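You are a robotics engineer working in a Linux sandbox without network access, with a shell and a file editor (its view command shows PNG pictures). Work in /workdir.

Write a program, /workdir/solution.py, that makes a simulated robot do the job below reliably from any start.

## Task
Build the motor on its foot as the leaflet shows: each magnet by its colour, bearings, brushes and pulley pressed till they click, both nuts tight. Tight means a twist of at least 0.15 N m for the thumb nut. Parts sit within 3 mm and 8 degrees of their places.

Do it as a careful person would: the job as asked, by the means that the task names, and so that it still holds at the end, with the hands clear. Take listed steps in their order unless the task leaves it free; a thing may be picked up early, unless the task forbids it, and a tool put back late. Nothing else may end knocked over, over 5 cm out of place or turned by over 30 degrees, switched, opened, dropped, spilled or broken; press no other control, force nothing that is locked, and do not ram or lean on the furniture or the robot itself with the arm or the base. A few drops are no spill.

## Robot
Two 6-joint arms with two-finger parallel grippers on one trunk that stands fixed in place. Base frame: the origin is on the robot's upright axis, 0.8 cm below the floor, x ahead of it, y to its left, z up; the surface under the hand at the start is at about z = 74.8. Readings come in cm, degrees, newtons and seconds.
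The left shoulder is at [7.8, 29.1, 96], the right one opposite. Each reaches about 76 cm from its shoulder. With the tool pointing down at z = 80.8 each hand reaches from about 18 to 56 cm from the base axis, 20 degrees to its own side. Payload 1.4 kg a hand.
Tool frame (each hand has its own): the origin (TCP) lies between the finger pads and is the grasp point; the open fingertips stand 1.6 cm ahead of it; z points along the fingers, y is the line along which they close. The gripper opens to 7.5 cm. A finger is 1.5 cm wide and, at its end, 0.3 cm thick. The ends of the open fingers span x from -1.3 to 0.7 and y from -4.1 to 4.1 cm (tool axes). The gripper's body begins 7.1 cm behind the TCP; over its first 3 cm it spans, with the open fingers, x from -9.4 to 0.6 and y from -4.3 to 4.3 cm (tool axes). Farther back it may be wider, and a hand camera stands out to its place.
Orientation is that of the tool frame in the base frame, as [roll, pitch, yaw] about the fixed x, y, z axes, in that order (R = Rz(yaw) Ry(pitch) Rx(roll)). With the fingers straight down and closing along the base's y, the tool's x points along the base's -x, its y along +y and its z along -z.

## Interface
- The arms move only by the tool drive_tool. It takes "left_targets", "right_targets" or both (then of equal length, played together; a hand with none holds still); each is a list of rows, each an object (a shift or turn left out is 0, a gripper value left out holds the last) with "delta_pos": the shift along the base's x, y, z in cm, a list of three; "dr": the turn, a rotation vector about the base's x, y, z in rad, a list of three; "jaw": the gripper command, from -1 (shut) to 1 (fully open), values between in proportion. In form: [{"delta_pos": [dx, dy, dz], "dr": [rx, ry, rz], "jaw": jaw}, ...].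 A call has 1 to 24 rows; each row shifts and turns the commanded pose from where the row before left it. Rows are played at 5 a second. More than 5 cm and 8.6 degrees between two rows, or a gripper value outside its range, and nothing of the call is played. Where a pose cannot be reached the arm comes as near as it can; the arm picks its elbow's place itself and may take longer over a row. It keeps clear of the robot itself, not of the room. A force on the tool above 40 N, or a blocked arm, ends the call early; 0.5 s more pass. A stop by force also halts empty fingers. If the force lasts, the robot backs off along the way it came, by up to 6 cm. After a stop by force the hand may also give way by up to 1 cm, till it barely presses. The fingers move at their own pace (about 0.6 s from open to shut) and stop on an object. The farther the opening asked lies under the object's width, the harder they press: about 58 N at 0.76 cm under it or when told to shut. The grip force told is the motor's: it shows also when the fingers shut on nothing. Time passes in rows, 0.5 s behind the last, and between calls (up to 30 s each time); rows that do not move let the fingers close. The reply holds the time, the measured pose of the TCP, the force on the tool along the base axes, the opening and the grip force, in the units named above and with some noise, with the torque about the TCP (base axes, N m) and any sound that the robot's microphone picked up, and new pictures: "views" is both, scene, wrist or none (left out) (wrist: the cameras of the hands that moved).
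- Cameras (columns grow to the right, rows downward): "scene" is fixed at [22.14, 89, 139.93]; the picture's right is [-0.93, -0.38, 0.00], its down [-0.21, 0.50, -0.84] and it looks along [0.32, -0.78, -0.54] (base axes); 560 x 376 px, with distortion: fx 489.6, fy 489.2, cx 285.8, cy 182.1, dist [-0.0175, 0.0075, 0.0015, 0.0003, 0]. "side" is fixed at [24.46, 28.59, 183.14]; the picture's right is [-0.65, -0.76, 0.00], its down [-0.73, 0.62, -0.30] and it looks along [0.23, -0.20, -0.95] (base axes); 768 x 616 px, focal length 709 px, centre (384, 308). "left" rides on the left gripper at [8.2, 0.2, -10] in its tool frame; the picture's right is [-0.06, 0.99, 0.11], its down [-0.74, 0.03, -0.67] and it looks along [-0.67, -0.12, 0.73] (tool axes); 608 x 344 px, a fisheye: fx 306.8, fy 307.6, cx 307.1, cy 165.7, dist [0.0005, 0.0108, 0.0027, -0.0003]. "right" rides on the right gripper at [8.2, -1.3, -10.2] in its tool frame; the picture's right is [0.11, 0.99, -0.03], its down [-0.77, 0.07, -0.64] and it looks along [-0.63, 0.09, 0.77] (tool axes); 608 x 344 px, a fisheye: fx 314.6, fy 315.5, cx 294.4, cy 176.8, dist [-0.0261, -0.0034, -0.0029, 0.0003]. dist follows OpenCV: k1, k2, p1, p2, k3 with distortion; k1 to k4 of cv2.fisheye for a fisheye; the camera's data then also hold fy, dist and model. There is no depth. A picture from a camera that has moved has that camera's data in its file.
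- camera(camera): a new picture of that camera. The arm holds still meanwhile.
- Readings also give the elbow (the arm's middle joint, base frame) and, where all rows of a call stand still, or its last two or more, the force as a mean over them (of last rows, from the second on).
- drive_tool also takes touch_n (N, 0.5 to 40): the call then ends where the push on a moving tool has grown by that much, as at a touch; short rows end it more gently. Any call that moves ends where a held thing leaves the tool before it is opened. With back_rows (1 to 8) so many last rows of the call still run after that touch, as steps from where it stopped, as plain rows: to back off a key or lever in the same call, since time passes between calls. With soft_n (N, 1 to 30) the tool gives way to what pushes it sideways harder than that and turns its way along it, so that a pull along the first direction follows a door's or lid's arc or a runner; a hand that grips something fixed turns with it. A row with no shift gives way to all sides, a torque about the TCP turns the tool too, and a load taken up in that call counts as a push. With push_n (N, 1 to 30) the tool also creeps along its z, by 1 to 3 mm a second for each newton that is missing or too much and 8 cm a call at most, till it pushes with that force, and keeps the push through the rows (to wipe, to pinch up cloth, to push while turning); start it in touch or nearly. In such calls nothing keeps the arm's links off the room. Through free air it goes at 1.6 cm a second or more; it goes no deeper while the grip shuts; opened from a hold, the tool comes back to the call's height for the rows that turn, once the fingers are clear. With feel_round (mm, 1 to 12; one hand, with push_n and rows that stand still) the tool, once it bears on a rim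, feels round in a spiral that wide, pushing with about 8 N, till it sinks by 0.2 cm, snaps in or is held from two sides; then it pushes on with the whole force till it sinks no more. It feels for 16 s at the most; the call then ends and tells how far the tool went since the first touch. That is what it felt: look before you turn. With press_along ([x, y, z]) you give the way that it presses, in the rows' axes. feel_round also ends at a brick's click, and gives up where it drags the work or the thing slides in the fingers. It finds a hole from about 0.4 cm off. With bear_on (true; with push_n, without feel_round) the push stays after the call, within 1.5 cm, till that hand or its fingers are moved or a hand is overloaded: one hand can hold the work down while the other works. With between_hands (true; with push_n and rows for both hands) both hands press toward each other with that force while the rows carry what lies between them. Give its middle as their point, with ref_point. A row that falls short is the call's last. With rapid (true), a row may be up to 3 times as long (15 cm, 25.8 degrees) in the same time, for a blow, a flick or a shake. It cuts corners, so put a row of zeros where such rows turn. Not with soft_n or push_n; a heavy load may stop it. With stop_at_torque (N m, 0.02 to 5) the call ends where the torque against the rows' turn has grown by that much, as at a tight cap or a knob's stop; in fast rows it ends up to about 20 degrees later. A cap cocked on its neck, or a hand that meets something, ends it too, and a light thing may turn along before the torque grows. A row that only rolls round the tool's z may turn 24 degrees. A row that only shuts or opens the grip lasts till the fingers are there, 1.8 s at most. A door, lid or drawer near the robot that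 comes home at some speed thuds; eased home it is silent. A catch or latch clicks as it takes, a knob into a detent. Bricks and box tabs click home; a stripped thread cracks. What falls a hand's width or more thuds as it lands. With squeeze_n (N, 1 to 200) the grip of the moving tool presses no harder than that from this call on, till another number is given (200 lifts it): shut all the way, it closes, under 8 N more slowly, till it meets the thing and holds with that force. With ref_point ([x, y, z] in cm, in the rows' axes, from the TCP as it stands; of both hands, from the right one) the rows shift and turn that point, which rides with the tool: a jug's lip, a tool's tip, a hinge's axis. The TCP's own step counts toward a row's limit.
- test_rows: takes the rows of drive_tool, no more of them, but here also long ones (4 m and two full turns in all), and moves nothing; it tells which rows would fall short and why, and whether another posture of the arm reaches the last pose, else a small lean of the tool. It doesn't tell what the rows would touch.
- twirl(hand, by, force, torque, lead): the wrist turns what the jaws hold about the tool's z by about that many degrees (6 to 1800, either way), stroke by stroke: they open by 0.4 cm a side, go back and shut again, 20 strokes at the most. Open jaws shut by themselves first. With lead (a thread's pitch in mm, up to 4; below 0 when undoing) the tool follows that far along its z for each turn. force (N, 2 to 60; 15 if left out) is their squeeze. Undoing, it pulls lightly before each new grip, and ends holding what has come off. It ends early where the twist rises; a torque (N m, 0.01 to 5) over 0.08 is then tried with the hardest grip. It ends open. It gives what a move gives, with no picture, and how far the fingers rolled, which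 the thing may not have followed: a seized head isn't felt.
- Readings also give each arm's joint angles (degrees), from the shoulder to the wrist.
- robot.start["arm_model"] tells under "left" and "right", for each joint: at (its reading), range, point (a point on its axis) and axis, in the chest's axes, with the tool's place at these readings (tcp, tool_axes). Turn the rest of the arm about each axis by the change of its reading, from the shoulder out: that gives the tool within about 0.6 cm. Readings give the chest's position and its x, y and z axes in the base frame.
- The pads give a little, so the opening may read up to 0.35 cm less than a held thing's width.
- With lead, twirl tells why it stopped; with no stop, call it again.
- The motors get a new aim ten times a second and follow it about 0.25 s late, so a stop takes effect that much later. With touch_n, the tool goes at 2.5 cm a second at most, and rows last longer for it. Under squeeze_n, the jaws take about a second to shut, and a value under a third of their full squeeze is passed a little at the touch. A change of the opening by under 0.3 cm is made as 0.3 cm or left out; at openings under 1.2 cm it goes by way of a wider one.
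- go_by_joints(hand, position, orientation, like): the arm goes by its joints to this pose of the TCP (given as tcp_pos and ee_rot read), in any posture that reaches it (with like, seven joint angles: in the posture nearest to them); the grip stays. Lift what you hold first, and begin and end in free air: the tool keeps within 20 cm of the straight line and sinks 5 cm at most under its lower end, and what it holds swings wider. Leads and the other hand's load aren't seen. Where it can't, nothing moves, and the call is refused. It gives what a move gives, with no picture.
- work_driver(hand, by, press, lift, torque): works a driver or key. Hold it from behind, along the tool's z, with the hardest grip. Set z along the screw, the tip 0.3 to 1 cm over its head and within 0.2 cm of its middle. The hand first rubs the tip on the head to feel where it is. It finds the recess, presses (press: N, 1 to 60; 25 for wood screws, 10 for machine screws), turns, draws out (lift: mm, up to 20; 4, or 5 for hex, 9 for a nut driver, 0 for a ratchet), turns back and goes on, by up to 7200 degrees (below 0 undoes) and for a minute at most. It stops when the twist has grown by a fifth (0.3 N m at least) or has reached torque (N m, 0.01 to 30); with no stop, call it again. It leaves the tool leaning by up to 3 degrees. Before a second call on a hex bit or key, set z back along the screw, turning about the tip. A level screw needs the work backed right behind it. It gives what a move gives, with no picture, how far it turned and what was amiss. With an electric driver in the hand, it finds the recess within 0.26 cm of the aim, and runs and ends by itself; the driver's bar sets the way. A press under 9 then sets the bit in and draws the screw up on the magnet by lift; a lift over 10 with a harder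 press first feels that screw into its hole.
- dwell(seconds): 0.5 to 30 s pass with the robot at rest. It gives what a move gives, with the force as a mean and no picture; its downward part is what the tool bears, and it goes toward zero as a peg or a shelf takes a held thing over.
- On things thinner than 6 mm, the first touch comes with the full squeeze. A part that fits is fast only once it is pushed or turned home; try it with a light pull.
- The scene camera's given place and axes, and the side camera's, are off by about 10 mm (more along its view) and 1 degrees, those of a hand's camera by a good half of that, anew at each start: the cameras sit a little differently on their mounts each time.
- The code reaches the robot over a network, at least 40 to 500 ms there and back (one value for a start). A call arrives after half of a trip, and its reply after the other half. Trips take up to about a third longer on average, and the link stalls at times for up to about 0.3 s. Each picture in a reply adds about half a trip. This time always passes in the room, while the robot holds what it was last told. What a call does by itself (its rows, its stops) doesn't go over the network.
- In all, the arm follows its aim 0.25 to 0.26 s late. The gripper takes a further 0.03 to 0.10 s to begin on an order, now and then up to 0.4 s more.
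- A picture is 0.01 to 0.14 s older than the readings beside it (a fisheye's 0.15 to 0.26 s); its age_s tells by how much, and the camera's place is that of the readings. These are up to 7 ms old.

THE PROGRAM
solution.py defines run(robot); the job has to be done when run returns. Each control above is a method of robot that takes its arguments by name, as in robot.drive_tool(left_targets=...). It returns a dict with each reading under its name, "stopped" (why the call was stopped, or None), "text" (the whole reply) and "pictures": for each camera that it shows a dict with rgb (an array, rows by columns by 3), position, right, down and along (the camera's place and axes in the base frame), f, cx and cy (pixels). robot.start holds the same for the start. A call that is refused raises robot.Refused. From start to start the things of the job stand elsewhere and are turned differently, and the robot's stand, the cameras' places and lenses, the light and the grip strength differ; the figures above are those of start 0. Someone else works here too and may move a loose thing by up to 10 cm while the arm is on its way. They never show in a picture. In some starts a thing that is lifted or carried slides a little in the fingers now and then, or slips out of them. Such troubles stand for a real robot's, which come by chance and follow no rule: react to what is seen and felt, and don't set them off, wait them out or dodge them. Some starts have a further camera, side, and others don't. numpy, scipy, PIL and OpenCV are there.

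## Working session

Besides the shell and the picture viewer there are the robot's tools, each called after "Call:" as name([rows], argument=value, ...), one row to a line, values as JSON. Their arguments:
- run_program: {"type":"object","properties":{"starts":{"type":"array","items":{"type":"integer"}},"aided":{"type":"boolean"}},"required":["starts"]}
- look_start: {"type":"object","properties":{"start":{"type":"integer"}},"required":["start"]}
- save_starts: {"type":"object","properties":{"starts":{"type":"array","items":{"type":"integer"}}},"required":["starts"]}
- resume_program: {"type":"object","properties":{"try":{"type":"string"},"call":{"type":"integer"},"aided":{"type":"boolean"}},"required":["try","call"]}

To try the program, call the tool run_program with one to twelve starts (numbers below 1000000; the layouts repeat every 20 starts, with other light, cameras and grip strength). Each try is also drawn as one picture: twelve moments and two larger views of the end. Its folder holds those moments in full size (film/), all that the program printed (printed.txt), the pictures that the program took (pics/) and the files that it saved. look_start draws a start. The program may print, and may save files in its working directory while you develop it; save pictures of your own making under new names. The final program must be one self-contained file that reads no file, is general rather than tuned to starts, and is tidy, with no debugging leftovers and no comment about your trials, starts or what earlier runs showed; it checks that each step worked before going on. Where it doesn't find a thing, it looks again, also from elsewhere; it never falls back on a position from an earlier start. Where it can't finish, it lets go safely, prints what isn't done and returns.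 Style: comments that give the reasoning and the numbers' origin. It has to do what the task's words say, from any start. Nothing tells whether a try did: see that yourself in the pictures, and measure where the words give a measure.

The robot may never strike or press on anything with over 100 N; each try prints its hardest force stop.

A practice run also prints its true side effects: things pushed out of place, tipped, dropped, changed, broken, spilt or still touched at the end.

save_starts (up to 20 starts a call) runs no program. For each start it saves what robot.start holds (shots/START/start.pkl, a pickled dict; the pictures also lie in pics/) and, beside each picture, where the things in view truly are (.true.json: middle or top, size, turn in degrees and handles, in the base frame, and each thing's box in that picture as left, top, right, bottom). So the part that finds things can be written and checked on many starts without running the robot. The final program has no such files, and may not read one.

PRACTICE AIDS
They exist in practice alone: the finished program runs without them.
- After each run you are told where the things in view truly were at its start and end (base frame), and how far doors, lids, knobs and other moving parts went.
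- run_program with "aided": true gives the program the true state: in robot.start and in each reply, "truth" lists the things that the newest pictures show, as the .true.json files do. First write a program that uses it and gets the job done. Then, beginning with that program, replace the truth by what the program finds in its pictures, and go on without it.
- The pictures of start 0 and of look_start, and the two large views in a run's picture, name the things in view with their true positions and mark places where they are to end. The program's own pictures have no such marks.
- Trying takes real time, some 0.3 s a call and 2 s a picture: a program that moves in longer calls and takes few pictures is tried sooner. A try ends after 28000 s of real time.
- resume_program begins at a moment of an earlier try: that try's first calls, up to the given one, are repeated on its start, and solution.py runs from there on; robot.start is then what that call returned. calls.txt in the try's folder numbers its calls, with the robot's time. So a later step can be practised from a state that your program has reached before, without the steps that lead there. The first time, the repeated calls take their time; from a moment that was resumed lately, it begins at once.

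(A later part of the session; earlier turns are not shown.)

```bash
cd /workdir && cat src/a_geom.py src/b_view.py src/c_arm.py
```

```text
import itertools
import math
from collections import namedtuple

import cv2
import numpy as np
from scipy.ndimage import gaussian_filter1d
from scipy.spatial import ConvexHull
from scipy.spatial.distance import cdist
from scipy.spatial.transform import Rotation

UP = np.array([0.0, 0.0, 1.0])


def unit(v):
    v = np.asarray(v, float)
    return v / (np.linalg.norm(v, axis=-1, keepdims=True) + 1e-12)


def rot(vector):
    return cv2.Rodrigues(np.asarray(vector, float))[0]


def rotvec(matrix):
    return Rotation.from_matrix(matrix).as_rotvec()


def pose(turn=None, place=(0, 0, 0)):
    T = np.eye(4)
    if turn is not None:
        T[:3, :3] = turn
    T[:3, 3] = place
    return T


def inverse(T):
    return pose(T[:3, :3].T, -T[:3, :3].T @ T[:3, 3])


def apply(T, points):
    return np.asarray(points, float) @ T[:3, :3].T + T[:3, 3]


def difference(A, B):
    """The turn (rad, base axes) and shift that lead from pose B to pose A."""
    return np.r_[rotvec(A[:3, :3] @ B[:3, :3].T), A[:3, 3] - B[:3, 3]]


def moved(T, twist):
    return pose(rot(twist[:3]) @ T[:3, :3], T[:3, 3] + twist[3:])


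def shifted(T, shift):
    T = np.array(T)
    T[..., :3, 3] += shift
    return T


def about(axis, degrees):
    return rot(unit(axis) * math.radians(degrees))


def wrap(degrees):
    return (degrees + 180.0) % 360.0 - 180.0


def signed_angle(a, b, axis):
    a = a - axis * (a @ axis)
    b = b - axis * (b @ axis)
    return math.degrees(math.atan2(np.cross(a, b) @ axis, a @ b))


class Kinematics:
    JOINTS = (0, 1, 3, 4, 5, 6)

    def __init__(self, start, side):
        m = start["arm_model"][side]
        chest = pose(np.array(start["chest axes"]).T, start["chest position"])
        j = list(self.JOINTS)
        self.shift = np.zeros(3)
        self.q0 = np.array(m["at"])[j]
        self.range = np.array(m["range"])[j]
        self.points = apply(chest, np.array(m["point"])[j])
        self.axes = unit(np.array(m["axis"])[j] @ chest[:3, :3].T)
        u, _, vt = np.linalg.svd(np.array(m["tool_axes"]).T)
        self.tool0 = chest @ pose(u @ vt, m["tcp"])
        square = np.array([0.0, 0.0, 90.0, 90.0, 90.0, 0.0])
        links = self.links(square)
        self.points = np.array([apply(T, p) for T, p in zip(links, self.points)])
        self.axes = np.array([T[:3, :3] @ a for T, a in zip(links, self.axes)]).round()
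        self.tool0, self.q0 = links[-1] @ self.tool0, square
        self.base = self.points[0]
        self.shoulder = self.points[1] - [self.base[0], self.base[1], 0]
        self.upper = np.linalg.norm(self.points[2] - self.points[1])
        fore = self.points[3] - self.points[2]
        self.fore, self.crank = np.linalg.norm(fore), math.atan2(fore[2], fore[0])
        self.wrist0 = np.array([*self.points[5][:2], self.points[4][2]])
        self.neck = self.points[3][2] - self.wrist0[2]
        self.wrist = apply(inverse(self.tool0), self.wrist0)
        self.mirror = self.axes[0][2]

    def links(self, q):
        """How each link has moved from the posture q0, for one or many sets of joint angles."""
        screws = np.zeros((6, 4, 4))
        screws[:, :3, :3] = np.cross(np.eye(3), self.axes[:, None])
        screws[:, :3, 3] = np.cross(self.points, self.axes)
        angle = np.radians(q - self.q0)[..., None, None]
        turns = np.eye(4) + np.sin(angle) * screws + (1 - np.cos(angle)) * (screws @ screws)
        return list(itertools.accumulate(np.moveaxis(turns, -3, 0), np.matmul, initial=pose(None, self.shift)))[1:]

    def forward(self, q):
        return self.links(q)[-1] @ self.tool0

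    def solve(self, T):
        """Joint angles for one or many tool poses, and how many degrees they stay clear of every limit."""
        T = np.asarray(T)
        R = T[..., :3, :3]
        w = T[..., :3, 3] + R @ self.wrist - self.shift - [self.base[0], self.base[1], 0]
        az = np.arctan2(w[..., 1], w[..., 0])
        out = np.stack([np.cos(az), np.sin(az), 0 * az], -1)
        side = np.cross(UP, out)
        z = R[..., 2]
        pitch = np.arctan2((z * out).sum(-1), -z[..., 2])
        swing = np.arcsin(np.clip((z * side).sum(-1), -1, 1))
        ahead = out * np.cos(pitch)[..., None] + UP * np.sin(pitch)[..., None]
        roll = np.arctan2((np.cross(-ahead, R[..., 0]) * z).sum(-1), (-ahead * R[..., 0]).sum(-1))
        r = np.hypot(w[..., 0], w[..., 1]) - self.neck * np.sin(pitch) - self.shoulder[0]
        h = w[..., 2] + self.neck * np.cos(pitch) - self.shoulder[2]
        d = np.hypot(r, h)
        c = (self.upper ** 2 + self.fore ** 2 - d * d) / (2 * self.upper * self.fore)
        elbow = np.arccos(np.clip(c, -1, 1)) - self.crank
        lift = np.arctan2(r, h) - np.arccos(np.clip((self.upper ** 2 + d * d - self.fore ** 2) / (2 * self.upper * d), -1, 1))
        q = np.degrees(np.stack([self.mirror * az, lift, math.pi - elbow, elbow - lift - pitch,
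                                 math.pi / 2 - self.mirror * swing, self.mirror * roll], -1))
        margin = np.minimum(q - self.range[:, 0], self.range[:, 1] - q).min(-1)
        # A stretched elbow counts as a limit too, and so does a wrist so near that the camera meets the shoulder.
        return q, np.min([margin, 5 * (self.upper + self.fore - d), 3 * (np.hypot(w[..., 0], w[..., 1]) - 18)], 0)

    def jacobian(self, q, point=None):
        """Turn (rad) and shift (cm) of the tool at a point, for one radian of each joint."""
        links = np.array(self.links(q))
        point = (links[-1] @ self.tool0)[:3, 3] if point is None else point
        axes = np.einsum("jab,jb->ja", links[:, :3, :3], self.axes)
        pivots = np.einsum("jab,jb->ja", links[:, :3, :3], self.points) + links[:, :3, 3]
        return np.vstack([axes.T, np.cross(axes, point - pivots).T])

    def refine(self, q, T):
        """Joint readings come in tenths of a degree; the TCP, in tenths of a millimetre, sharpens them."""
        weight = np.array([1 / math.radians(0.1)] * 3 + [1 / 0.015] * 3)
        J = self.jacobian(q) * weight[:, None] * math.radians(1)
        return q + np.linalg.solve(J.T @ J + np.eye(6) / 0.1 ** 2, J.T @ (weight * difference(shifted(T, self.shift), self.forward(q))))


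# ---------------------------------------------------------------- pictures

def sample(image, uv, method=cv2.INTER_LINEAR):
    """Bilinear samples of an image at any array of pixel positions."""
    flat = np.ascontiguousarray(uv, np.float32).reshape(-1, 2)
    count = len(flat)
    flat = np.pad(flat, ((0, -count % 512 if count else 512), (0, 0))).reshape(-1, 512, 2)
    out = cv2.remap(image, flat, None, method, borderMode=cv2.BORDER_REPLICATE)
    return out.reshape(-1, *image.shape[2:])[:count].reshape(uv.shape[:-1] + image.shape[2:])


def blur(image, sigma):
    return cv2.GaussianBlur(image, (0, 0), sigma)


def disc(radius):
    return cv2.getStructuringElement(cv2.MORPH_ELLIPSE, (2 * radius + 1, 2 * radius + 1))


def stated_pose(picture):
    u, _, vt = np.linalg.svd(np.array([picture["right"], picture["down"], picture["along"]]).T)
    return pose(u @ vt, picture["position"])


class Lens:
    """The fisheye of a hand camera (OpenCV's model), in the camera's own axes."""

    def __init__(self, picture):
        self.focal = np.array([picture["f"], picture.get("fy", picture["f"])])
        self.centre = np.array([picture["cx"], picture["cy"]])
        self.k = np.array(picture["dist"], float)
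        self.shape = picture["rgb"].shape[:2]
        radius = np.linalg.norm(np.stack(np.meshgrid(*map(np.arange, self.shape[::-1])), -1) - self.centre, axis=-1)
        rings = radius.astype(int).ravel()
        light = np.bincount(rings, picture["rgb"].max(-1).ravel() > 22) / np.maximum(np.bincount(rings), 1)
        self.lit = (radius < np.flatnonzero(light > 0.5).max() - 6).astype(np.uint8)
        self.lit = np.pad(self.lit[3:-3, 3:-3], 3)

    def bend(self, t):
        t2 = t * t
        return 1 + t2 * (self.k[0] + t2 * (self.k[1] + t2 * (self.k[2] + t2 * self.k[3])))

    def project(self, points):
        r = np.hypot(points[..., 0], points[..., 1]) + 1e-9
        t = np.arctan2(r, points[..., 2])
        return self.centre + self.focal * points[..., :2] * (t * self.bend(np.minimum(t, 1.3)) / r)[..., None]

    def rays(self, uv):
        xy = (uv - self.centre) / self.focal
        r = t = np.hypot(xy[..., 0], xy[..., 1]) + 1e-9
        for _ in range(6):
            t = r / self.bend(np.minimum(t, 1.3))
        return np.concatenate([xy * (np.sin(t) / r)[..., None], np.cos(t)[..., None]], -1)


# ---------------------------------------------------------------- arms

# Degrees that a joint stays behind its command for friction, and half its gear play.
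BAND = np.array([0.5, 1.2, 0.85, 0.85, 0.7, 0.75])
PLAY = np.array([0.17, 0.08, 0.05, 0.1, 0.13, 0.16])
# N m that a motor gives for each degree between command and reading.
STIFFNESS = np.radians([80.0, 80.0, 80.0, 10.0, 10.0, 10.0])
# Degrees that the two bending wrist joints sag, unread, under the level hand's weight.
SAG = (0.8, 0.35)
OPEN = 7.5
TIP = np.array([0.03, 0.0, 1.6])
WORKING = np.array([20.0, 35, 100, 45, 90, 0])
HOME = np.array([-20.0, 8, 98, 74, 90, 0])


class Failure(Exception):
    """A step didn't work; the caller looks again and tries anew."""


class Arm:
    def __init__(self, robot, side):
        self.robot, self.side = robot, side
        self.kin = Kinematics(robot.start, side)
        picture = robot.start["pictures"][side]
        self.lens = Lens(picture)
        self.read(robot.start)
        self.stated_mount = inverse(self.reading) @ stated_pose(picture)
        self.mount = self.stated_mount
        self.offset, self.residue, self.slack = np.zeros(6), np.zeros(6), np.zeros(6)
        self.command, self.band, self.way = self.q.copy(), BAND.copy(), np.zeros(6)
        self.push, self.push_point = np.zeros(3), TIP
        self.other = self.held = self.hold = None

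    def read(self, reply):
        side = self.side
        turn = Rotation.from_euler("xyz", reply[side + "_ee_rot"], degrees=True).as_matrix()
        self.reading = pose(turn, reply[side + "_tcp_pos"])
        self.q = self.kin.refine(np.array(reply[side + "_joint angles"])[list(self.kin.JOINTS)], self.reading)
        self.width = reply[side + "_grip_width"]
        self.force = np.array(reply.get(side + "_mean force", reply[side + "_contact_force"]))
        self.torque = np.array(reply[side + "_wrist_torque"])
        self.reply = reply

    def bend(self, q):
        """What the true joint angles have beyond the motors' readings q."""
        pitch, swing = math.radians(180 - q[1] - q[2] - q[3]), math.radians(90 - q[4])
        return self.offset + [0, 0, 0, SAG[0] * math.sin(pitch), SAG[1] * math.sin(swing) * math.cos(pitch), 0]

    def angles(self):
        return self.q + self.bend(self.q) - self.slack + self.residue

    def tool(self):
        return self.kin.forward(self.angles())

    def strain(self, q, force):
        """How far the commands must lie beyond the joints for the hand to exert a force at its push point."""
        return self.kin.jacobian(q, apply(self.kin.forward(q), self.push_point))[3:].T @ force / 100 / STIFFNESS

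    def play(self, commands, jaw=None, push=None, **options):
        """Plays joint commands as rows, while the hand's force goes over to push. Returns why it stopped early, or None."""
        push = self.push if push is None else np.array(push, float)
        for first in range(0, len(commands), 24):
            part = np.array([self.command, *commands[first:first + 24]])
            strains = [self.strain(q, force) for q, force in zip(part, np.linspace(self.push, push, len(part)))]
            twists = [difference(b, a) for a, b in itertools.pairwise(self.kin.forward(part + strains))]
            rows = [{"delta_pos": twist[3:].tolist(), "dr": twist[:3].tolist()} for twist in twists]
            if jaw is not None:
                rows[0]["jaw"] = float(np.clip(2 * jaw / OPEN - 1, -1, 1))
            before = self.q
            self.read(self.robot.drive_tool(**{self.side + "_targets": rows}, **options))
            stopped = self.reply["stopped"] or ("out of reach" if "out of reach" in self.reply["text"] else None)
            # Each link trails its motor, by up to the play, on the side from which the motor last came.
            came_from = before - self.slack
            for command in () if stopped else part[1:]:
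                came_from = np.where(np.abs(command - part[-1]) > 2 * self.band + 0.6, command, came_from)
            self.slack = np.clip(self.q - came_from, -PLAY, PLAY)
            # After a stop the robot goes on from where it has got to.
            self.command, self.push = (self.q.copy(), 0 * push) if stopped else (part[-1], push)
            if stopped:
                return stopped
        return None

    def steps(self, corners, step):
        """Joint commands along a polyline from the present command, at most `step` cm of tool travel apart."""
        out, last = [], self.command
        for corner in corners:
            J = max((self.kin.jacobian(q) @ np.radians(corner - last) for q in (last, (last + corner) / 2, corner)),
                    key=lambda twist: np.linalg.norm(twist[3:]))
            count = int(max(np.linalg.norm(J[3:]) / step, np.linalg.norm(J[:3]) * 36 / step,
                            np.abs(corner - last).max() * 0.5 / step)) + 1
            out += [last + (corner - last) * (i + 1) / count for i in range(count)]
            last = corner
        return out

    def follow(self, corners, step=3.0, free=True, **options):
        """Goes through sets of true joint angles; each command leads its joint by the friction band and the play."""
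        start, motor, slack, way, lead = self.q, self.q, self.slack, np.zeros(6), []
        for corner in corners:
            goal = corner - self.bend(corner) - self.residue
            moves = np.abs(goal + slack - motor) > 0.1
            turned = np.where(moves, np.sign(goal + slack - motor), way)
            if (turned != way).any():
                lead.append(motor + turned * self.band)
            way, slack = turned, np.where(moves, turned * PLAY, slack)
            motor = np.where(moves, goal + slack, motor)
            lead.append(motor + way * self.band)
        commands = [self.command] + self.steps(lead, step)
        # The last step is eased out, so that no joint overshoots.
        ending = [commands[-1] + (commands[-2] - commands[-1]) * share for share in (0.35, 0.08, 0)]
        stopped = self.play(commands[1:-1] + ending, **options)
        if free and not stopped:
            self.learn_lag(np.where(np.abs(self.q - start) > 0.15, way, 0))
        return stopped

    def learn_lag(self, way):
        """A joint that has just moved rests one band behind its command; what differs is load or drift."""
        lag = self.command - self.q
        error = np.where(way != 0, way * self.band, np.clip(lag, -self.band - 0.3, self.band + 0.3)) - lag
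        self.band = np.clip(self.band - 0.12 * np.clip(error, -0.5, 0.5) * way * (way == -self.way), 0.5 * BAND, 1.6 * BAND)
        self.command = self.command + error - 0.5 * np.clip(error, -0.4, 0.4)
        self.way = np.where(way != 0, way, self.way)

    def line(self, *poses):
        """Joint angles along the straight ways from the tool's pose through the given ones."""
        way = []
        for a, b in itertools.pairwise((self.tool(), *poses)):
            twist = difference(b, a)
            count = int(max(np.linalg.norm(twist[3:]) / 2.0, np.linalg.norm(twist[:3]) / 0.1)) + 1
            way += [moved(a, twist * (i + 1) / count) for i in range(count)]
        corners, margins = self.kin.solve(way)
        if margins.min() < 1:
            raise Failure("a straight move leaves the arm's reach")
        return list(corners)

    def grip(self, opening, **options):
        self.play([self.q] * 3, jaw=opening, **options)

    def nudge(self, change):
        """Turns motors by fractions of a degree: their commands creep up to where the friction lets go."""
        goal, way = self.q + change, np.sign(change)
        for lead in np.arange(-0.25, 0.9, 0.12):
            if not way.any():
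                break
            self.play([np.where(way != 0, goal + way * (self.band + lead), self.q)])
            way = np.where((goal - self.q) * way > 0.09, way, 0)

    def sinking(self, point):
        """How a point of the tool moves for each degree by which the shoulder alone lowers the arm."""
        return self.kin.jacobian(self.angles(), apply(self.tool(), point))[3:, 1] * math.radians(1)

    def trim(self, T, point=TIP, across=0.12, along=0.12, tilt=2.5, tries=3):
        """Brings a point of the tool to where pose T has it, by as few joints as will do.

        The tolerances are in cm across and along the way on which the shoulder lowers it, and in degrees.
        """
        way, weight = unit(self.sinking(point)), np.eye(6) / math.radians(tilt)
        weight[3:, 3:] = np.eye(3) / across + np.outer(way, way) * (1 / along - 1 / across)
        for _ in range(tries):
            here = self.tool() @ pose(None, point)
            error = weight @ difference(T @ pose(None, point), here)
            J = weight @ self.kin.jacobian(self.angles(), here[:3, 3]) * math.radians(1)
            best, change = error @ error - 0.5, np.zeros(6)
            for used in map(np.array, list(itertools.product((0, 1), repeat=6))[1:]):
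                x = np.linalg.lstsq(J * used, error, rcond=None)[0] * used
                # A joint that breaks loose jumps by some 0.15 degrees at least, and lands within about 0.1.
                x = np.sign(x) * np.maximum(np.abs(x), 0.15)
                cost = ((J @ x - error) ** 2).sum() + ((J * used * 0.1) ** 2).sum()
                if cost < best:
                    best, change = cost, x
            if not change.any():
                break
            self.nudge(np.where(change != 0, change + np.sign(change) * PLAY - self.slack, 0))
        return apply(T, point) - apply(self.tool(), point)

    def believe(self, T):
        """Takes T, which a picture showed, for the tool's true pose."""
        self.residue = self.residue + self.kin.solve(T)[0] - self.angles()
```

```bash
cd /workdir && cat src/d_shapes.py src/e_table.py
```

```text
# ---------------------------------------------------------------- shapes of the parts

def circle(radius, x=0.0, y=0.0, start=0.0, end=360.0):
    whole = end - start >= 360
    a = np.radians(np.linspace(start, end, int((end - start) / (7.5 if radius > 0.7 else 15)) + (not whole), endpoint=not whole))
    return np.c_[x + radius * np.cos(a), y + radius * np.sin(a)]


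def oblong(length, width, x=0.0, y=0.0, turn=0.0):
    corners = np.array([[-1, -1], [1, -1], [1, 1], [-1, 1]]) * [length / 2, width / 2] + [x, y]
    return corners @ about(UP, turn)[:2, :2].T


def sector(inner, outer, middle, half):
    span = {"start": middle - half, "end": middle + half}
    return np.vstack([circle(outer, **span), circle(inner, **span)[::-1]])


def hull(*outlines):
    points = np.vstack(outlines)
    return points[ConvexHull(points).vertices]


class Prism:
    """An outline with holes, drawn out along z from low to high."""
    CELL, RIM = 0.04, 2.0

    def __init__(self, colour, low, high, outline, *holes):
        self.colour, self.low, self.high = colour, low, high
        self.loops = [outline] + [hole[::-1] for hole in holes]
        self.box = np.array([[*outline.min(0), low], [*outline.max(0), high]])
        self.field = None

    def flat_distance(self, xy):
        origin = self.box[0, :2] - self.RIM
        if self.field is None:
            size = ((self.box[1, :2] + self.RIM - origin) / self.CELL).astype(int) + 2
            cells = (np.stack(np.meshgrid(*map(np.arange, size)), -1) * self.CELL + origin).astype(np.float32)
            nearest, inside = np.full(cells.shape[:2], np.inf), np.zeros(cells.shape[:2], bool)
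            for loop in self.loops:
                for a, b in zip(loop, np.roll(loop, -1, 0)):
                    x, y, d = cells[..., 0] - a[0], cells[..., 1] - a[1], b - a
                    t = np.clip((x * d[0] + y * d[1]) / (d @ d), 0, 1)
                    nearest = np.minimum(nearest, (x - t * d[0]) ** 2 + (y - t * d[1]) ** 2)
                    inside ^= ((cells[..., 1] < a[1]) != (cells[..., 1] < b[1])) & ((x * d[1] < y * d[0]) == (d[1] > 0))
            self.field = (np.sqrt(nearest) * np.where(inside, -1, 1)).astype(np.float32)
        within = np.clip(xy, origin, self.box[1, :2] + self.RIM)
        d, beyond = sample(self.field, (within - origin) / self.CELL), np.linalg.norm(xy - within, axis=-1)
        return np.where(beyond > 0, np.hypot(d, beyond), d)

    def distance(self, points):
        flat = self.flat_distance(points[..., :2])
        tall = np.maximum(self.low - points[..., 2], points[..., 2] - self.high)
        return np.where((flat > 0) & (tall > 0), np.hypot(flat, tall), np.maximum(flat, tall))

    def entry(self, origins, rays, shrink=0.0):
        """How far each ray runs before it is inside; infinite if it misses."""
        with np.errstate(divide="ignore", invalid="ignore"):
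            a, b = (self.box[0] + shrink - origins) / rays, (self.box[1] - shrink - origins) / rays
        first, last = np.maximum(np.minimum(a, b).max(-1), 0), np.maximum(a, b).min(-1)
        out, through = np.full(len(rays), np.inf), np.flatnonzero(first < last)
        if len(through) and self.high - self.low > 2 * shrink:
            first, last = first[through, None], last[through, None]
            t = first + (last - first) * np.linspace(0, 1, int(min((last - first).max() / 0.08, 60)) + 2)
            xy = np.broadcast_to(origins, rays.shape)[through, None, :2] + t[..., None] * rays[through, None, :2]
            out[through] = np.where(self.flat_distance(xy) < -shrink, t, np.inf).min(1)
        return out

    def edges(self, eye, spacing):
        """Points, directions and outward normals along the rims, the corners and the outline as seen from eye."""
        out = []
        for loop in self.loops:
            sides = np.roll(loop, -1, 0) - loop
            lengths, ahead = np.linalg.norm(sides, axis=1), unit(sides)
            normals, ends = ahead[:, ::-1] * [1, -1], np.cumsum(lengths)
            count = max(int(ends[-1] / spacing), 8)
            along = (np.arange(count) + 0.5) * ends[-1] / count
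            k = np.searchsorted(ends, along)
            xy, zero = loop[k] + ahead[k] * (along - ends[k] + lengths[k])[:, None], np.zeros(count)
            for z, face in ((self.low, -1), (self.high, 1)):
                out.append(np.c_[xy, zero + z, ahead[k], zero, normals[k], zero + face])
            facing = ((eye[:2] - loop) * normals).sum(1) > 0
            corner = (facing != np.roll(facing, 1)) | (facing & ((normals * np.roll(normals, 1, 0)).sum(1) < 0.7))
            count = int((self.high - self.low) / spacing)
            for k in np.flatnonzero(corner) if count else ():
                row = np.tile([*loop[k], 0, 0, 0, 1, *unit(normals[k] + normals[k - 1]), 0], (count, 1))
                row[:, 2] = self.low + (np.arange(count) + 0.5) * (self.high - self.low) / count
                out.append(row)
        return np.vstack(out)


class Shape:
    def __init__(self, *prisms):
        self.prisms = prisms
        self.box = np.array([np.min([p.box[0] for p in prisms], 0), np.max([p.box[1] for p in prisms], 0)])
        self.middle, self.radius = self.box.mean(0), np.linalg.norm(self.box[1] - self.box[0]) / 2
        corners = np.vstack([np.c_[p.loops[0], np.full(len(p.loops[0]), z)] for p in prisms for z in (p.low, p.high)])
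        self.corners = corners[ConvexHull(corners).vertices]

    def distance(self, points):
        return np.min([p.distance(points) for p in self.prisms], 0)


STUD, WINDOW = 3.9, 1.95
SHAPES = {
    "foot": Shape(
        Prism("dark", 0, 1.0, oblong(12.34, 8.34)),
        Prism("red", 1.0, 1.02, oblong(4.08, 0.86, 0, -3.53)), Prism("blue", 1.0, 1.02, oblong(4.08, 0.86, 0, 3.53)),
        Prism("light", 1.0, 1.4, circle(2.89)), Prism("light", 1.4, 2.1, circle(1.76), circle(1.24)),
        Prism("light", 1.4, 1.97, sector(1.7, 2.58, 0, 25)), Prism("light", 1.4, 1.97, sector(1.7, 2.58, 180, 25)),
        Prism("steel", 1.0, 9.45, circle(0.24, STUD)), Prism("steel", 1.0, 9.45, circle(0.24, -STUD))),
    "bearing": Shape(Prism("steel", 0, 0.8, circle(1.19), circle(0.44)), Prism("orange", -0.01, 0.81, circle(1.0), circle(0.64))),
    "red magnet": Shape(Prism("red", 0, 4.4, sector(1.97, 2.55, 90, 58))),
    "blue magnet": Shape(Prism("blue", 0, 4.4, sector(1.97, 2.55, 90, 58))),
    "armature": Shape(
        Prism("steel", 0, 10.88, circle(0.39)), Prism("copper", 1.1, 4.7, circle(1.4)), Prism("steel", 1.5, 4.1, circle(1.66)),
        Prism("copper", 4.7, 5.08, circle(2.33))),
    "spacer": Shape(Prism("brass", 0, 0.8, circle(0.79), circle(0.43))),
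    "can": Shape(Prism("steel", 0, 6.2, circle(2.89), circle(2.65))),
    "shield": Shape(
        Prism("light", 0, 0.85, hull(circle(2.9), circle(0.9, STUD), circle(0.9, -STUD)), circle(0.48), circle(0.29, STUD),
              circle(0.29, -STUD), oblong(0.84, 0.65, 0, WINDOW), oblong(0.84, 0.65, 0, -WINDOW)),
        Prism("light", 0.85, 1.28, circle(1.43), circle(1.23))),
    "brush": Shape(Prism("dark", 0, 1.72, oblong(0.8, 0.56)), Prism("yellow", 1.72, 2.95, oblong(1.18, 0.8))),
    "nut": Shape(Prism("brass", 0, 0.4, circle(0.6), circle(0.28)), Prism("brass", 0.4, 1.3, circle(1.08), circle(0.28))),
    "fan": Shape(
        Prism("cream", 0, 2.0, circle(0.92), circle(0.42)), Prism("cream", 0.8, 1.0, circle(2.5), circle(0.6)),
        *[Prism("cream", 1.0, 1.8, oblong(1.7, 0.19, 1.64, 0, 45 * k)) for k in range(8)]),
    "pulley": Shape(
        Prism("dark", 0, 0.2, circle(1.2), circle(0.6)), Prism("dark", 0, 1.4, circle(0.85), circle(0.43)),
        Prism("dark", 1.2, 1.4, circle(1.2), circle(0.6))),
    "block": Shape(
        Prism("wood", 0, 0.6, oblong(14.0, 5.0)),
        Prism("wood", 0, 2.4, oblong(15.0, 6.0), circle(1.75, -4.2), oblong(0.9, 0.7, 0.8), oblong(0.9, 0.7, 5.0))),
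}


class Body:
    """A thing in the room: a shape, its size against the nominal one, and its pose."""

    def __init__(self, kind, T, scale):
        self.kind, self.shape, self.T, self.scale = kind, SHAPES[kind], T, scale

    def at(self, T):
        return Body(self.kind, T, self.scale)

    def local(self, points):
        return (points - self.T[:3, 3]) @ self.T[:3, :3] / self.scale

    def world(self, points):
        return apply(self.T, np.asarray(points) * self.scale)

    def middle(self):
        return self.world(self.shape.middle)

    def corners(self):
        return self.world(self.shape.corners)

    def distance(self, points, exact_within=3.0):
        p = self.local(points)
        d = np.linalg.norm(np.maximum(np.maximum(self.shape.box[0] - p, p - self.shape.box[1]), 0), axis=-1)
        near = d < exact_within
        if near.any():
            d[near] = self.shape.distance(p[near])
        return d * self.scale

    def entries(self, origins, rays, shrink=0.0):
        origins, rays = self.local(origins), rays @ self.T[:3, :3]
        out = np.full((len(self.shape.prisms), len(rays)), np.inf)
        near = np.linalg.norm(np.cross(self.shape.middle - origins, rays), axis=-1) < self.shape.radius
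        if near.any():
            origins = np.broadcast_to(origins, rays.shape)[near]
            out[:, near] = [p.entry(origins, rays[near], shrink) for p in self.shape.prisms]
        return out * self.scale

    def edges(self, eye):
        """The edges that the body itself doesn't hide from eye, about four pixels apart."""
        local = self.local(eye)
        spacing = max(np.linalg.norm(local - self.shape.middle) / 75, 0.15)
        rows = np.vstack([p.edges(local, spacing) for p in self.shape.prisms])
        # A rim that goes on flush into a neighbouring prism is no edge.
        real = self.shape.distance(rows[:, :3] + rows[:, 6:] * [0.06, 0.06, -0.005]) > 0
        points = self.world(rows[real, :3])
        seen = np.isinf(self.entries(points, unit(eye - points), 0.025).min(0))
        return points[seen], rows[real][seen, 3:6] @ self.T[:3, :3].T


# ---------------------------------------------------------------- shape of the hand

class Convex:
    """A convex piece of the hand in tool axes; it rides along y with `slide` times the opening."""

    def __init__(self, corners, slide=0.0):
        self.corners, self.slide = np.array(corners, float), np.array([0, slide, 0])
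        self.planes = np.unique(ConvexHull(self.corners).equations.round(5), axis=0)

    def blocks(self, a, b, width, swell):
        """Which of the straight lines from the points a to b pass through the piece."""
        da, db = ((p - self.slide * width) @ self.planes[:, :3].T + self.planes[:, 3] - swell for p in (a, b))
        t = da / (da - db + 1e-12)
        first, last = np.where(da > 0, t, 0).max(-1), np.where(db > 0, t, 1).min(-1)
        return (first < last) & ~((da > 0) & (db > 0)).any(-1)


def brick(xs, ys, zs, slide=0.0):
    return Convex(list(itertools.product(xs, ys, zs)), slide)


FINGER_END = [[0.7, 0, 1.6], [-0.3, 0, 1.6], [0.7, 0.2, 1.6], [-0.3, 0.2, 1.6], [0.7, 0, -1.6], [0.7, 0.75, -1.6], [-3.8, 0, -1.6], [-3.8, 0.75, -1.6]]
FINGER_ROOT = FINGER_END[4:] + [[0.7, 2.35, -5.5], [0.7, 2.35, -7], [0.7, 0.3, -7], [-9.4, 0.3, -7], [-9.4, 2.35, -7], [-9.4, 2.35, -5.5], [-9.4, 0.2, -3.6], [-9.4, 1.6, -3.6]]
FINGERS = [Convex(np.array(piece) * [1, side, 1], side / 2) for piece in (FINGER_END, FINGER_ROOT) for side in (1, -1)]
HAND = FINGERS + [
    brick((-4.4, 0.7), (-2.4, 3.6), (-8.0, -6.6), -0.5), brick((-9.4, -4.4), (-3.6, 2.4), (-8.0, -6.6), 0.5),
    brick((-9.6, 0.7), (-4.3, 4.3), (-10.1, -7.4)), brick((-9.6, -1.4), (-3, 3), (-20, -10))]
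# Corners of the two fingers' outlines as their own camera sees them: from the pad's back edge over the tip to the root.
FINGER_OUTLINES = {side: np.array([[-3.8, 0.12, -2.22], [-0.57, -0.01, 1.57], [0.62, 0.02, 1.61], [0.65, 0.27, 1.63],
                                   [0.64, 0.77, -1.08], *root])
                   for side, root in ((1, [[0.69, 2.51, -5.32], [0.61, 2.4, -6.5]]), (-1, [[0.66, 2.41, -5.1], [1.12, 2.05, -6.5]]))}
SHUT = -0.22                           # the pads give when they meet, though the opening reads 0


def hand_mask(arm, width):
    """1 where a picture shows the room: not the own fingers, and not the black beyond the fisheye's circle."""
    free = np.zeros(arm.lens.shape, np.uint8)
    free[2:-2, 2:-2] = 1
    for piece in HAND[:-1]:
        corners = apply(inverse(arm.mount), piece.corners + piece.slide * width)
        lines = corners[:, None] + (corners[None] - corners[:, None]) * np.array([0, 0.25, 0.5])[:, None, None, None]
        cv2.fillConvexPoly(free, cv2.convexHull(arm.lens.project(lines.reshape(-1, 3)).round().astype(np.int32)), 0)
    return cv2.erode(free * arm.lens.lit, disc(3)).astype(np.float32)


# ---------------------------------------------------------------- the table's grain as a map

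GRID = 8                               # map cells per cm: a hand camera's resolution from 38 cm
MAP_LOW, MAP_SIZE = np.array([16.0, -72.0]), (76 * GRID, 160 * GRID)
BLOCK = 24                             # cells per patch: 3 cm hold several streaks of the grain
# What the calibrated arm model leaves open: degrees per joint, then rad and cm at the camera.
JOINT_DOUBT = np.array([0.14, 0.1, 0.1, 0.16, 0.16, 0.2])
POSE_DOUBT = np.array([0.001] * 3 + [0.03] * 3)


class View:
    """One picture of a hand camera with the arm's state; T is the best estimate of the camera's pose."""

    def __init__(self, arm, picture):
        self.arm, self.lens, self.rgb = arm, arm.lens, np.ascontiguousarray(picture["rgb"])
        self.q = arm.kin.refine(arm.q, stated_pose(picture) @ inverse(arm.stated_mount))
        self.slack, self.width = arm.slack.copy(), arm.width
        self.T = self.predicted()
        self.other_hand = (arm.other.tool(), arm.other.width)
        self.floats = None

    @property
    def free(self):
        return hand_mask(self.arm, self.width)

    def image(self):
        if self.floats is None:
            self.floats = self.rgb.astype(np.float32)
        return self.floats

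    def hands(self):
        return (self.T @ inverse(self.arm.mount), self.width), self.other_hand

    def angles(self):
        return self.q + self.arm.bend(self.q) - self.slack

    def predicted(self):
        return self.arm.kin.forward(self.angles()) @ self.arm.mount

    def jacobian(self):
        return self.arm.kin.jacobian(self.angles(), self.T[:3, 3]) * math.radians(1)

    def doubt(self):
        J = self.jacobian() * JOINT_DOUBT
        return J @ J.T + np.diag(POSE_DOUBT ** 2)

    def project(self, points):
        return self.lens.project((points - self.T[:3, 3]) @ self.T[:3, :3])

    def shows(self, uv):
        return sample(self.free, uv) > 0.99

    def logs(self):
        return np.log(blur(self.rgb.astype(np.float32), 0.9) + 8)


def tints(logs):
    """Two colour measures free of brightness: the first is even all over the table, the second shows its grain."""
    return logs @ np.array([[-0.4, 1.0], [1.0, -0.7], [-0.6, -0.3]], np.float32)


class Grain:
    """The grain on a piece of the map, with weights that say where it is known."""

    def __init__(self, texture, weight, soft=0.0):
        self.texture = blur(texture, soft) if soft else texture
        self.weight = weight
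        self.inner = cv2.erode((weight > 0).astype(np.float32), disc(2))
        self.dx, self.dy = cv2.Sobel(self.texture, -1, 1, 0) / 8, cv2.Sobel(self.texture, -1, 0, 1) / 8

    def flow(self, other):
        """Patch centres, how far the other's grain lies from this one's there (cells), and root weights."""
        rows, columns = (n // BLOCK for n in self.texture.shape)
        both = self.inner * other.inner

        def mean(x):
            return cv2.resize((x * both)[:rows * BLOCK, :columns * BLOCK], (columns, rows), interpolation=cv2.INTER_AREA)

        full = mean(1) > 0.5
        if not full.any():
            return np.zeros((0, 2)), np.zeros((0, 2)), np.zeros((0, 2, 2))
        change = self.texture - other.texture
        # Products of the two pictures' gradients: their noise is independent and drops out.
        mixed = mean(self.dx * other.dy + self.dy * other.dx) / 2
        H = np.stack([mean(self.dx * other.dx), mixed, mixed, mean(self.dy * other.dy)], -1)[full].reshape(-1, 2, 2).astype(float)
        pull = np.stack([mean((self.dx + other.dx) * change), mean((self.dy + other.dy) * change)], -1)[full] / 2
        values, vectors = np.linalg.eigh(H)
        noise = mean(change * change)[full] + 1e-7
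        good = (values[:, 0] > 1e-9) & (mean(self.texture * other.texture)[full] > 0.6 * noise)
        # About 20 independent samples lie in a patch.
        weight = np.sqrt(20 * values[good] / noise[good, None])[..., None] * vectors[good].transpose(0, 2, 1) * GRID
        return (np.argwhere(full)[good][:, ::-1] + 0.5) * BLOCK, np.linalg.solve(H[good], pull[good][..., None])[..., 0], weight


class Table:
    """The table top's height and grain. Matching pictures on it finds where the cameras truly were."""

    def __init__(self, height):
        self.z = height
        self.tint = {}
        self.sum, self.weight = np.zeros(MAP_SIZE[::-1], np.float32), np.zeros(MAP_SIZE[::-1], np.float32)

    def points(self, cells):
        xy = cells / GRID + MAP_LOW
        return np.concatenate([xy, np.full(xy.shape[:-1] + (1,), self.z)], -1)

    def learn_colour(self, views):
        for side in {view.arm.side for view in views}:
            seen = []
            for view in views:
                if view.arm.side == side:
                    uv, sharp = self.lookup(view)
                    uv = uv[::8, 14 * GRID:46 * GRID:8][sharp[::8, 14 * GRID:46 * GRID:8] > 0]
                    seen.append(sample(tints(view.logs()), uv[view.shows(uv)]))
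            self.tint[side] = np.median(np.concatenate(seen), 0)

    def lookup(self, view, window=None):
        """For each map cell its pixel in the view, and a weight that falls with the pixel's size on the table."""
        (x0, y0), (x1, y1) = window or ((0, 0), MAP_SIZE)
        coarse = np.stack(np.meshgrid(np.arange(x0, x1, 4), np.arange(y0, y1, 4)), -1) + 1.5
        points = self.points(coarse)
        stretch = ((points - view.T[:3, 3]) ** 2).sum(-1) / max(view.T[2, 3] - self.z, 0.1)
        fine = cv2.resize(np.dstack([view.project(points), stretch]).astype(np.float32), (x1 - x0, y1 - y0))
        return np.ascontiguousarray(fine[..., :2]), (fine[..., 2] < 110) / (1 + (fine[..., 2] / 45) ** 4)

    def grain(self, view, window=None, hidden=None):
        logs = view.logs()
        tint = tints(logs)
        edge = np.sqrt((cv2.Sobel(logs, -1, 1, 0) ** 2 + cv2.Sobel(logs, -1, 0, 1) ** 2).sum(-1)) / 8
        bare = (np.abs(tint[..., 0] - self.tint[view.arm.side][0]) < 0.08) & (edge < 0.06)
        bare = cv2.morphologyEx(bare.astype(np.uint8), cv2.MORPH_CLOSE, disc(1)) * view.free
        bare = cv2.erode(bare if hidden is None else bare * ~hidden, disc(2))
        uv, sharp = self.lookup(view, window)
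        known = ((cv2.remap(bare, uv, None, cv2.INTER_LINEAR) > 0.99) & (sharp > 0)).astype(np.float32)
        flat = cv2.remap(np.ascontiguousarray(tint[..., 1]), uv, None, cv2.INTER_LINEAR) * known
        # A band pass: without the sensor's grain, and without the slow changes of the light.
        texture = blur(flat, 1) / (blur(known, 1) + 1e-5) - blur(flat, 6) / (blur(known, 6) + 1e-5)
        return texture * known, (known * sharp).astype(np.float32)

    def rays(self, view, cells):
        return unit(apply(inverse(view.T), self.points(cells)))

    def hits(self, T, rays):
        """Where a camera's rays meet the table, and how that changes as the camera turns and shifts."""
        d = rays @ T[:3, :3].T
        reach = d * ((self.z - T[2, 3]) / d[:, 2:])
        slide = np.concatenate([np.tile(np.eye(2), (len(d), 1, 1)), (-d[:, :2] / d[:, 2:])[..., None]], -1)
        return T[:2, 3] + reach[:, :2], np.concatenate([np.cross(reach[:, None], slide), slide], -1)

    def coarse_matches(self, views):
        """Features of the grain, for pictures that may still be 10 cm out of register."""
        sift, found, matches = cv2.SIFT_create(contrastThreshold=0.02, edgeThreshold=30), [], []
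        for view in views:
            texture, weight = self.grain(view)
            image = np.clip(128 + 2000 * texture, 0, 255).astype(np.uint8)
            keys = list({k.pt: k for k in sift.detect(image, cv2.erode((weight > 0).astype(np.uint8), disc(4)))}.values())
            for key in keys:
                key.angle = 0
            keys, codes = sift.compute(image, keys)
            found.append((np.array([k.pt for k in keys]), codes))
        for i, j in itertools.combinations(range(len(views)), 2):
            if min(len(found[i][0]), len(found[j][0])) < 10:
                continue
            pairs = [a for a, b in cv2.BFMatcher().knnMatch(found[i][1], found[j][1], 2) if a.distance < 0.8 * b.distance]
            a, b = found[i][0][[p.queryIdx for p in pairs]], found[j][0][[p.trainIdx for p in pairs]]
            near = np.linalg.norm(a - b, axis=1) < 15 * GRID
            if near.sum() < 8:
                continue
            warp, agree = cv2.estimateAffine2D(a[near], b[near], ransacReprojThreshold=5)
            if warp is not None and agree.sum() >= 8 and np.abs(warp[:, :2] - np.eye(2)).max() < 0.5:
                keep = np.flatnonzero(near)[agree[:, 0] > 0]
                matches.append((i, j, self.rays(views[i], a[keep]), self.rays(views[j], b[keep]),
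                                np.tile(np.eye(2) / 0.15, (len(keep), 1, 1))))
        return matches

    def fine_matches(self, views):
        grains, matches = [Grain(*self.grain(view)) for view in views], []
        for i, j in itertools.combinations(range(len(views)), 2):
            cells, shift, weight = grains[i].flow(grains[j])
            if len(cells) >= 4:
                matches.append((i, j, self.rays(views[i], cells - shift / 2), self.rays(views[j], cells + shift / 2), weight))
        return matches

    def adjust(self, arms, views, matches, rounds):
        """Least squares over the cameras' poses, each arm's joint offsets and camera mount, and the table's height."""
        count = len(views)
        size = 6 * count + 15 * len(arms) + 1
        heights = [view.T[2, 3] - self.z for view in views]
        for left in range(rounds, 0, -1):
            H, g = np.zeros((size, size)), np.zeros(size)

            def add(index, J, r, information=None):
                JT = J.T if information is None else J.T @ information
                H[np.ix_(index, index)] += JT @ J
                g[index] += JT @ r

            for i, j, a, b, weight in matches:
                (x, Ja), (y, Jb) = self.hits(views[i].T, a), self.hits(views[j].T, b)
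                # Misses count relative to the cameras' height, or shrinking everything would lessen them.
                height = views[i].T[2, 3] + views[j].T[2, 3] - 2 * self.z
                weight = weight * (heights[i] + heights[j]) / height
                r, J = (weight @ (x - y)[..., None])[..., 0], weight @ np.concatenate([Ja, -Jb], -1)
                J[..., [5, 11]] -= r[..., None] / height
                J = np.concatenate([J, -J[..., [5]] - J[..., [11]]], -1)
                trust = 1 / np.hypot(1, np.linalg.norm(r, axis=1) / max(2, 1.6 ** (left - 2)))
                add(np.r_[6 * i:6 * i + 6, 6 * j:6 * j + 6, size - 1],
                    (J * trust[:, None, None]).reshape(-1, 13), (r * trust[:, None]).ravel())
            for i, view in enumerate(views):
                first = 6 * count + 15 * arms.index(view.arm)
                axes = np.kron(np.eye(2), view.arm.kin.forward(view.angles())[:3, :3])
                add(np.r_[6 * i:6 * i + 6, first:first + 15], np.hstack([np.eye(6), -view.jacobian(), -axes, -np.eye(6)[:, 3:]]),
                    difference(view.T, view.predicted()), np.linalg.inv(view.doubt()))
            for k, arm in enumerate(arms):
                first = 6 * count + 15 * k
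                add(np.r_[first:first + 6], np.eye(6), arm.offset, np.diag(np.array([0.4, 0.3, 0.3, 2.5, 2.5, 2.5]) ** -2))
                add(np.r_[first + 6:first + 12], np.eye(6), difference(arm.mount, arm.seen_mount), arm.mount_information)
                add(np.r_[first + 12:first + 15], np.eye(3), arm.kin.shift, np.diag(np.array([1.5, 0.6, 0.3]) ** -2))
                # In a working posture the fingertips lie only some millimetres from their reading.
                J = np.hstack([arm.kin.jacobian(WORKING)[3:] * math.radians(1), np.eye(3)])
                add(np.r_[first:first + 6, first + 12:first + 15], J, J @ np.r_[arm.offset, arm.kin.shift], np.eye(3) / 0.4 ** 2)
            H[-1, -1] += 0.1
            step = -np.linalg.solve(H, g)
            for i, view in enumerate(views):
                view.T = moved(view.T, step[6 * i:6 * i + 6])
            for k, arm in enumerate(arms):
                first = 6 * count + 15 * k
                arm.offset = arm.offset + step[first:first + 6]
                arm.mount = moved(arm.mount, step[first + 6:first + 12])
                arm.kin.shift = arm.kin.shift + step[first + 12:first + 15]
            self.z += step[-1]

    def calibrate(self, arms, views):
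        self.learn_colour(views)
        self.adjust(arms, views, self.coarse_matches(views), 10)
        for _ in range(2):
            self.adjust(arms, views, self.fine_matches(views), 3)
        for view in views:
            texture, weight = self.grain(view)
            self.sum += texture * weight
            self.weight += weight

    def register(self, view, hidden=None):
        """Corrects a new picture's camera pose by the map; the arm's model fills in what the grain leaves open."""
        middle = (view.T[:2, 3] + 16 * view.T[:2, 2] - MAP_LOW) * GRID
        low = np.clip((middle - 30 * GRID).astype(int), 0, np.array(MAP_SIZE) - 60 * GRID)
        window = (tuple(low), tuple(low + 60 * GRID))
        cut = np.s_[low[1]:low[1] + 60 * GRID, low[0]:low[0] + 60 * GRID]
        mapped = self.sum[cut] / (self.weight[cut] + 1e-6)
        expected, information = view.predicted(), np.linalg.inv(2 * view.doubt())
        H = information
        for soft in (2.0, 0.8, 0.0):
            texture, known = self.grain(view, window, hidden)
            cells, shift, weight = Grain(texture, known, soft).flow(Grain(mapped, self.weight[cut], soft))
            rays, places = self.rays(view, cells + low - shift / 2), self.points(cells + low + shift / 2)[:, :2]
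            for tolerance in (12, 5, 2, 2):
                x, J = self.hits(view.T, rays)
                r = (weight @ (x - places)[..., None])[..., 0]
                trust = 1 / np.hypot(1, np.linalg.norm(r, axis=1) / tolerance)
                J, r = (weight @ J * trust[:, None, None]).reshape(-1, 6), (r * trust[:, None]).ravel()
                H = J.T @ J + information
                view.T = moved(view.T, -np.linalg.solve(H, J.T @ r + information @ difference(view.T, expected)))
        view.information, view.patches = H, len(cells)
```

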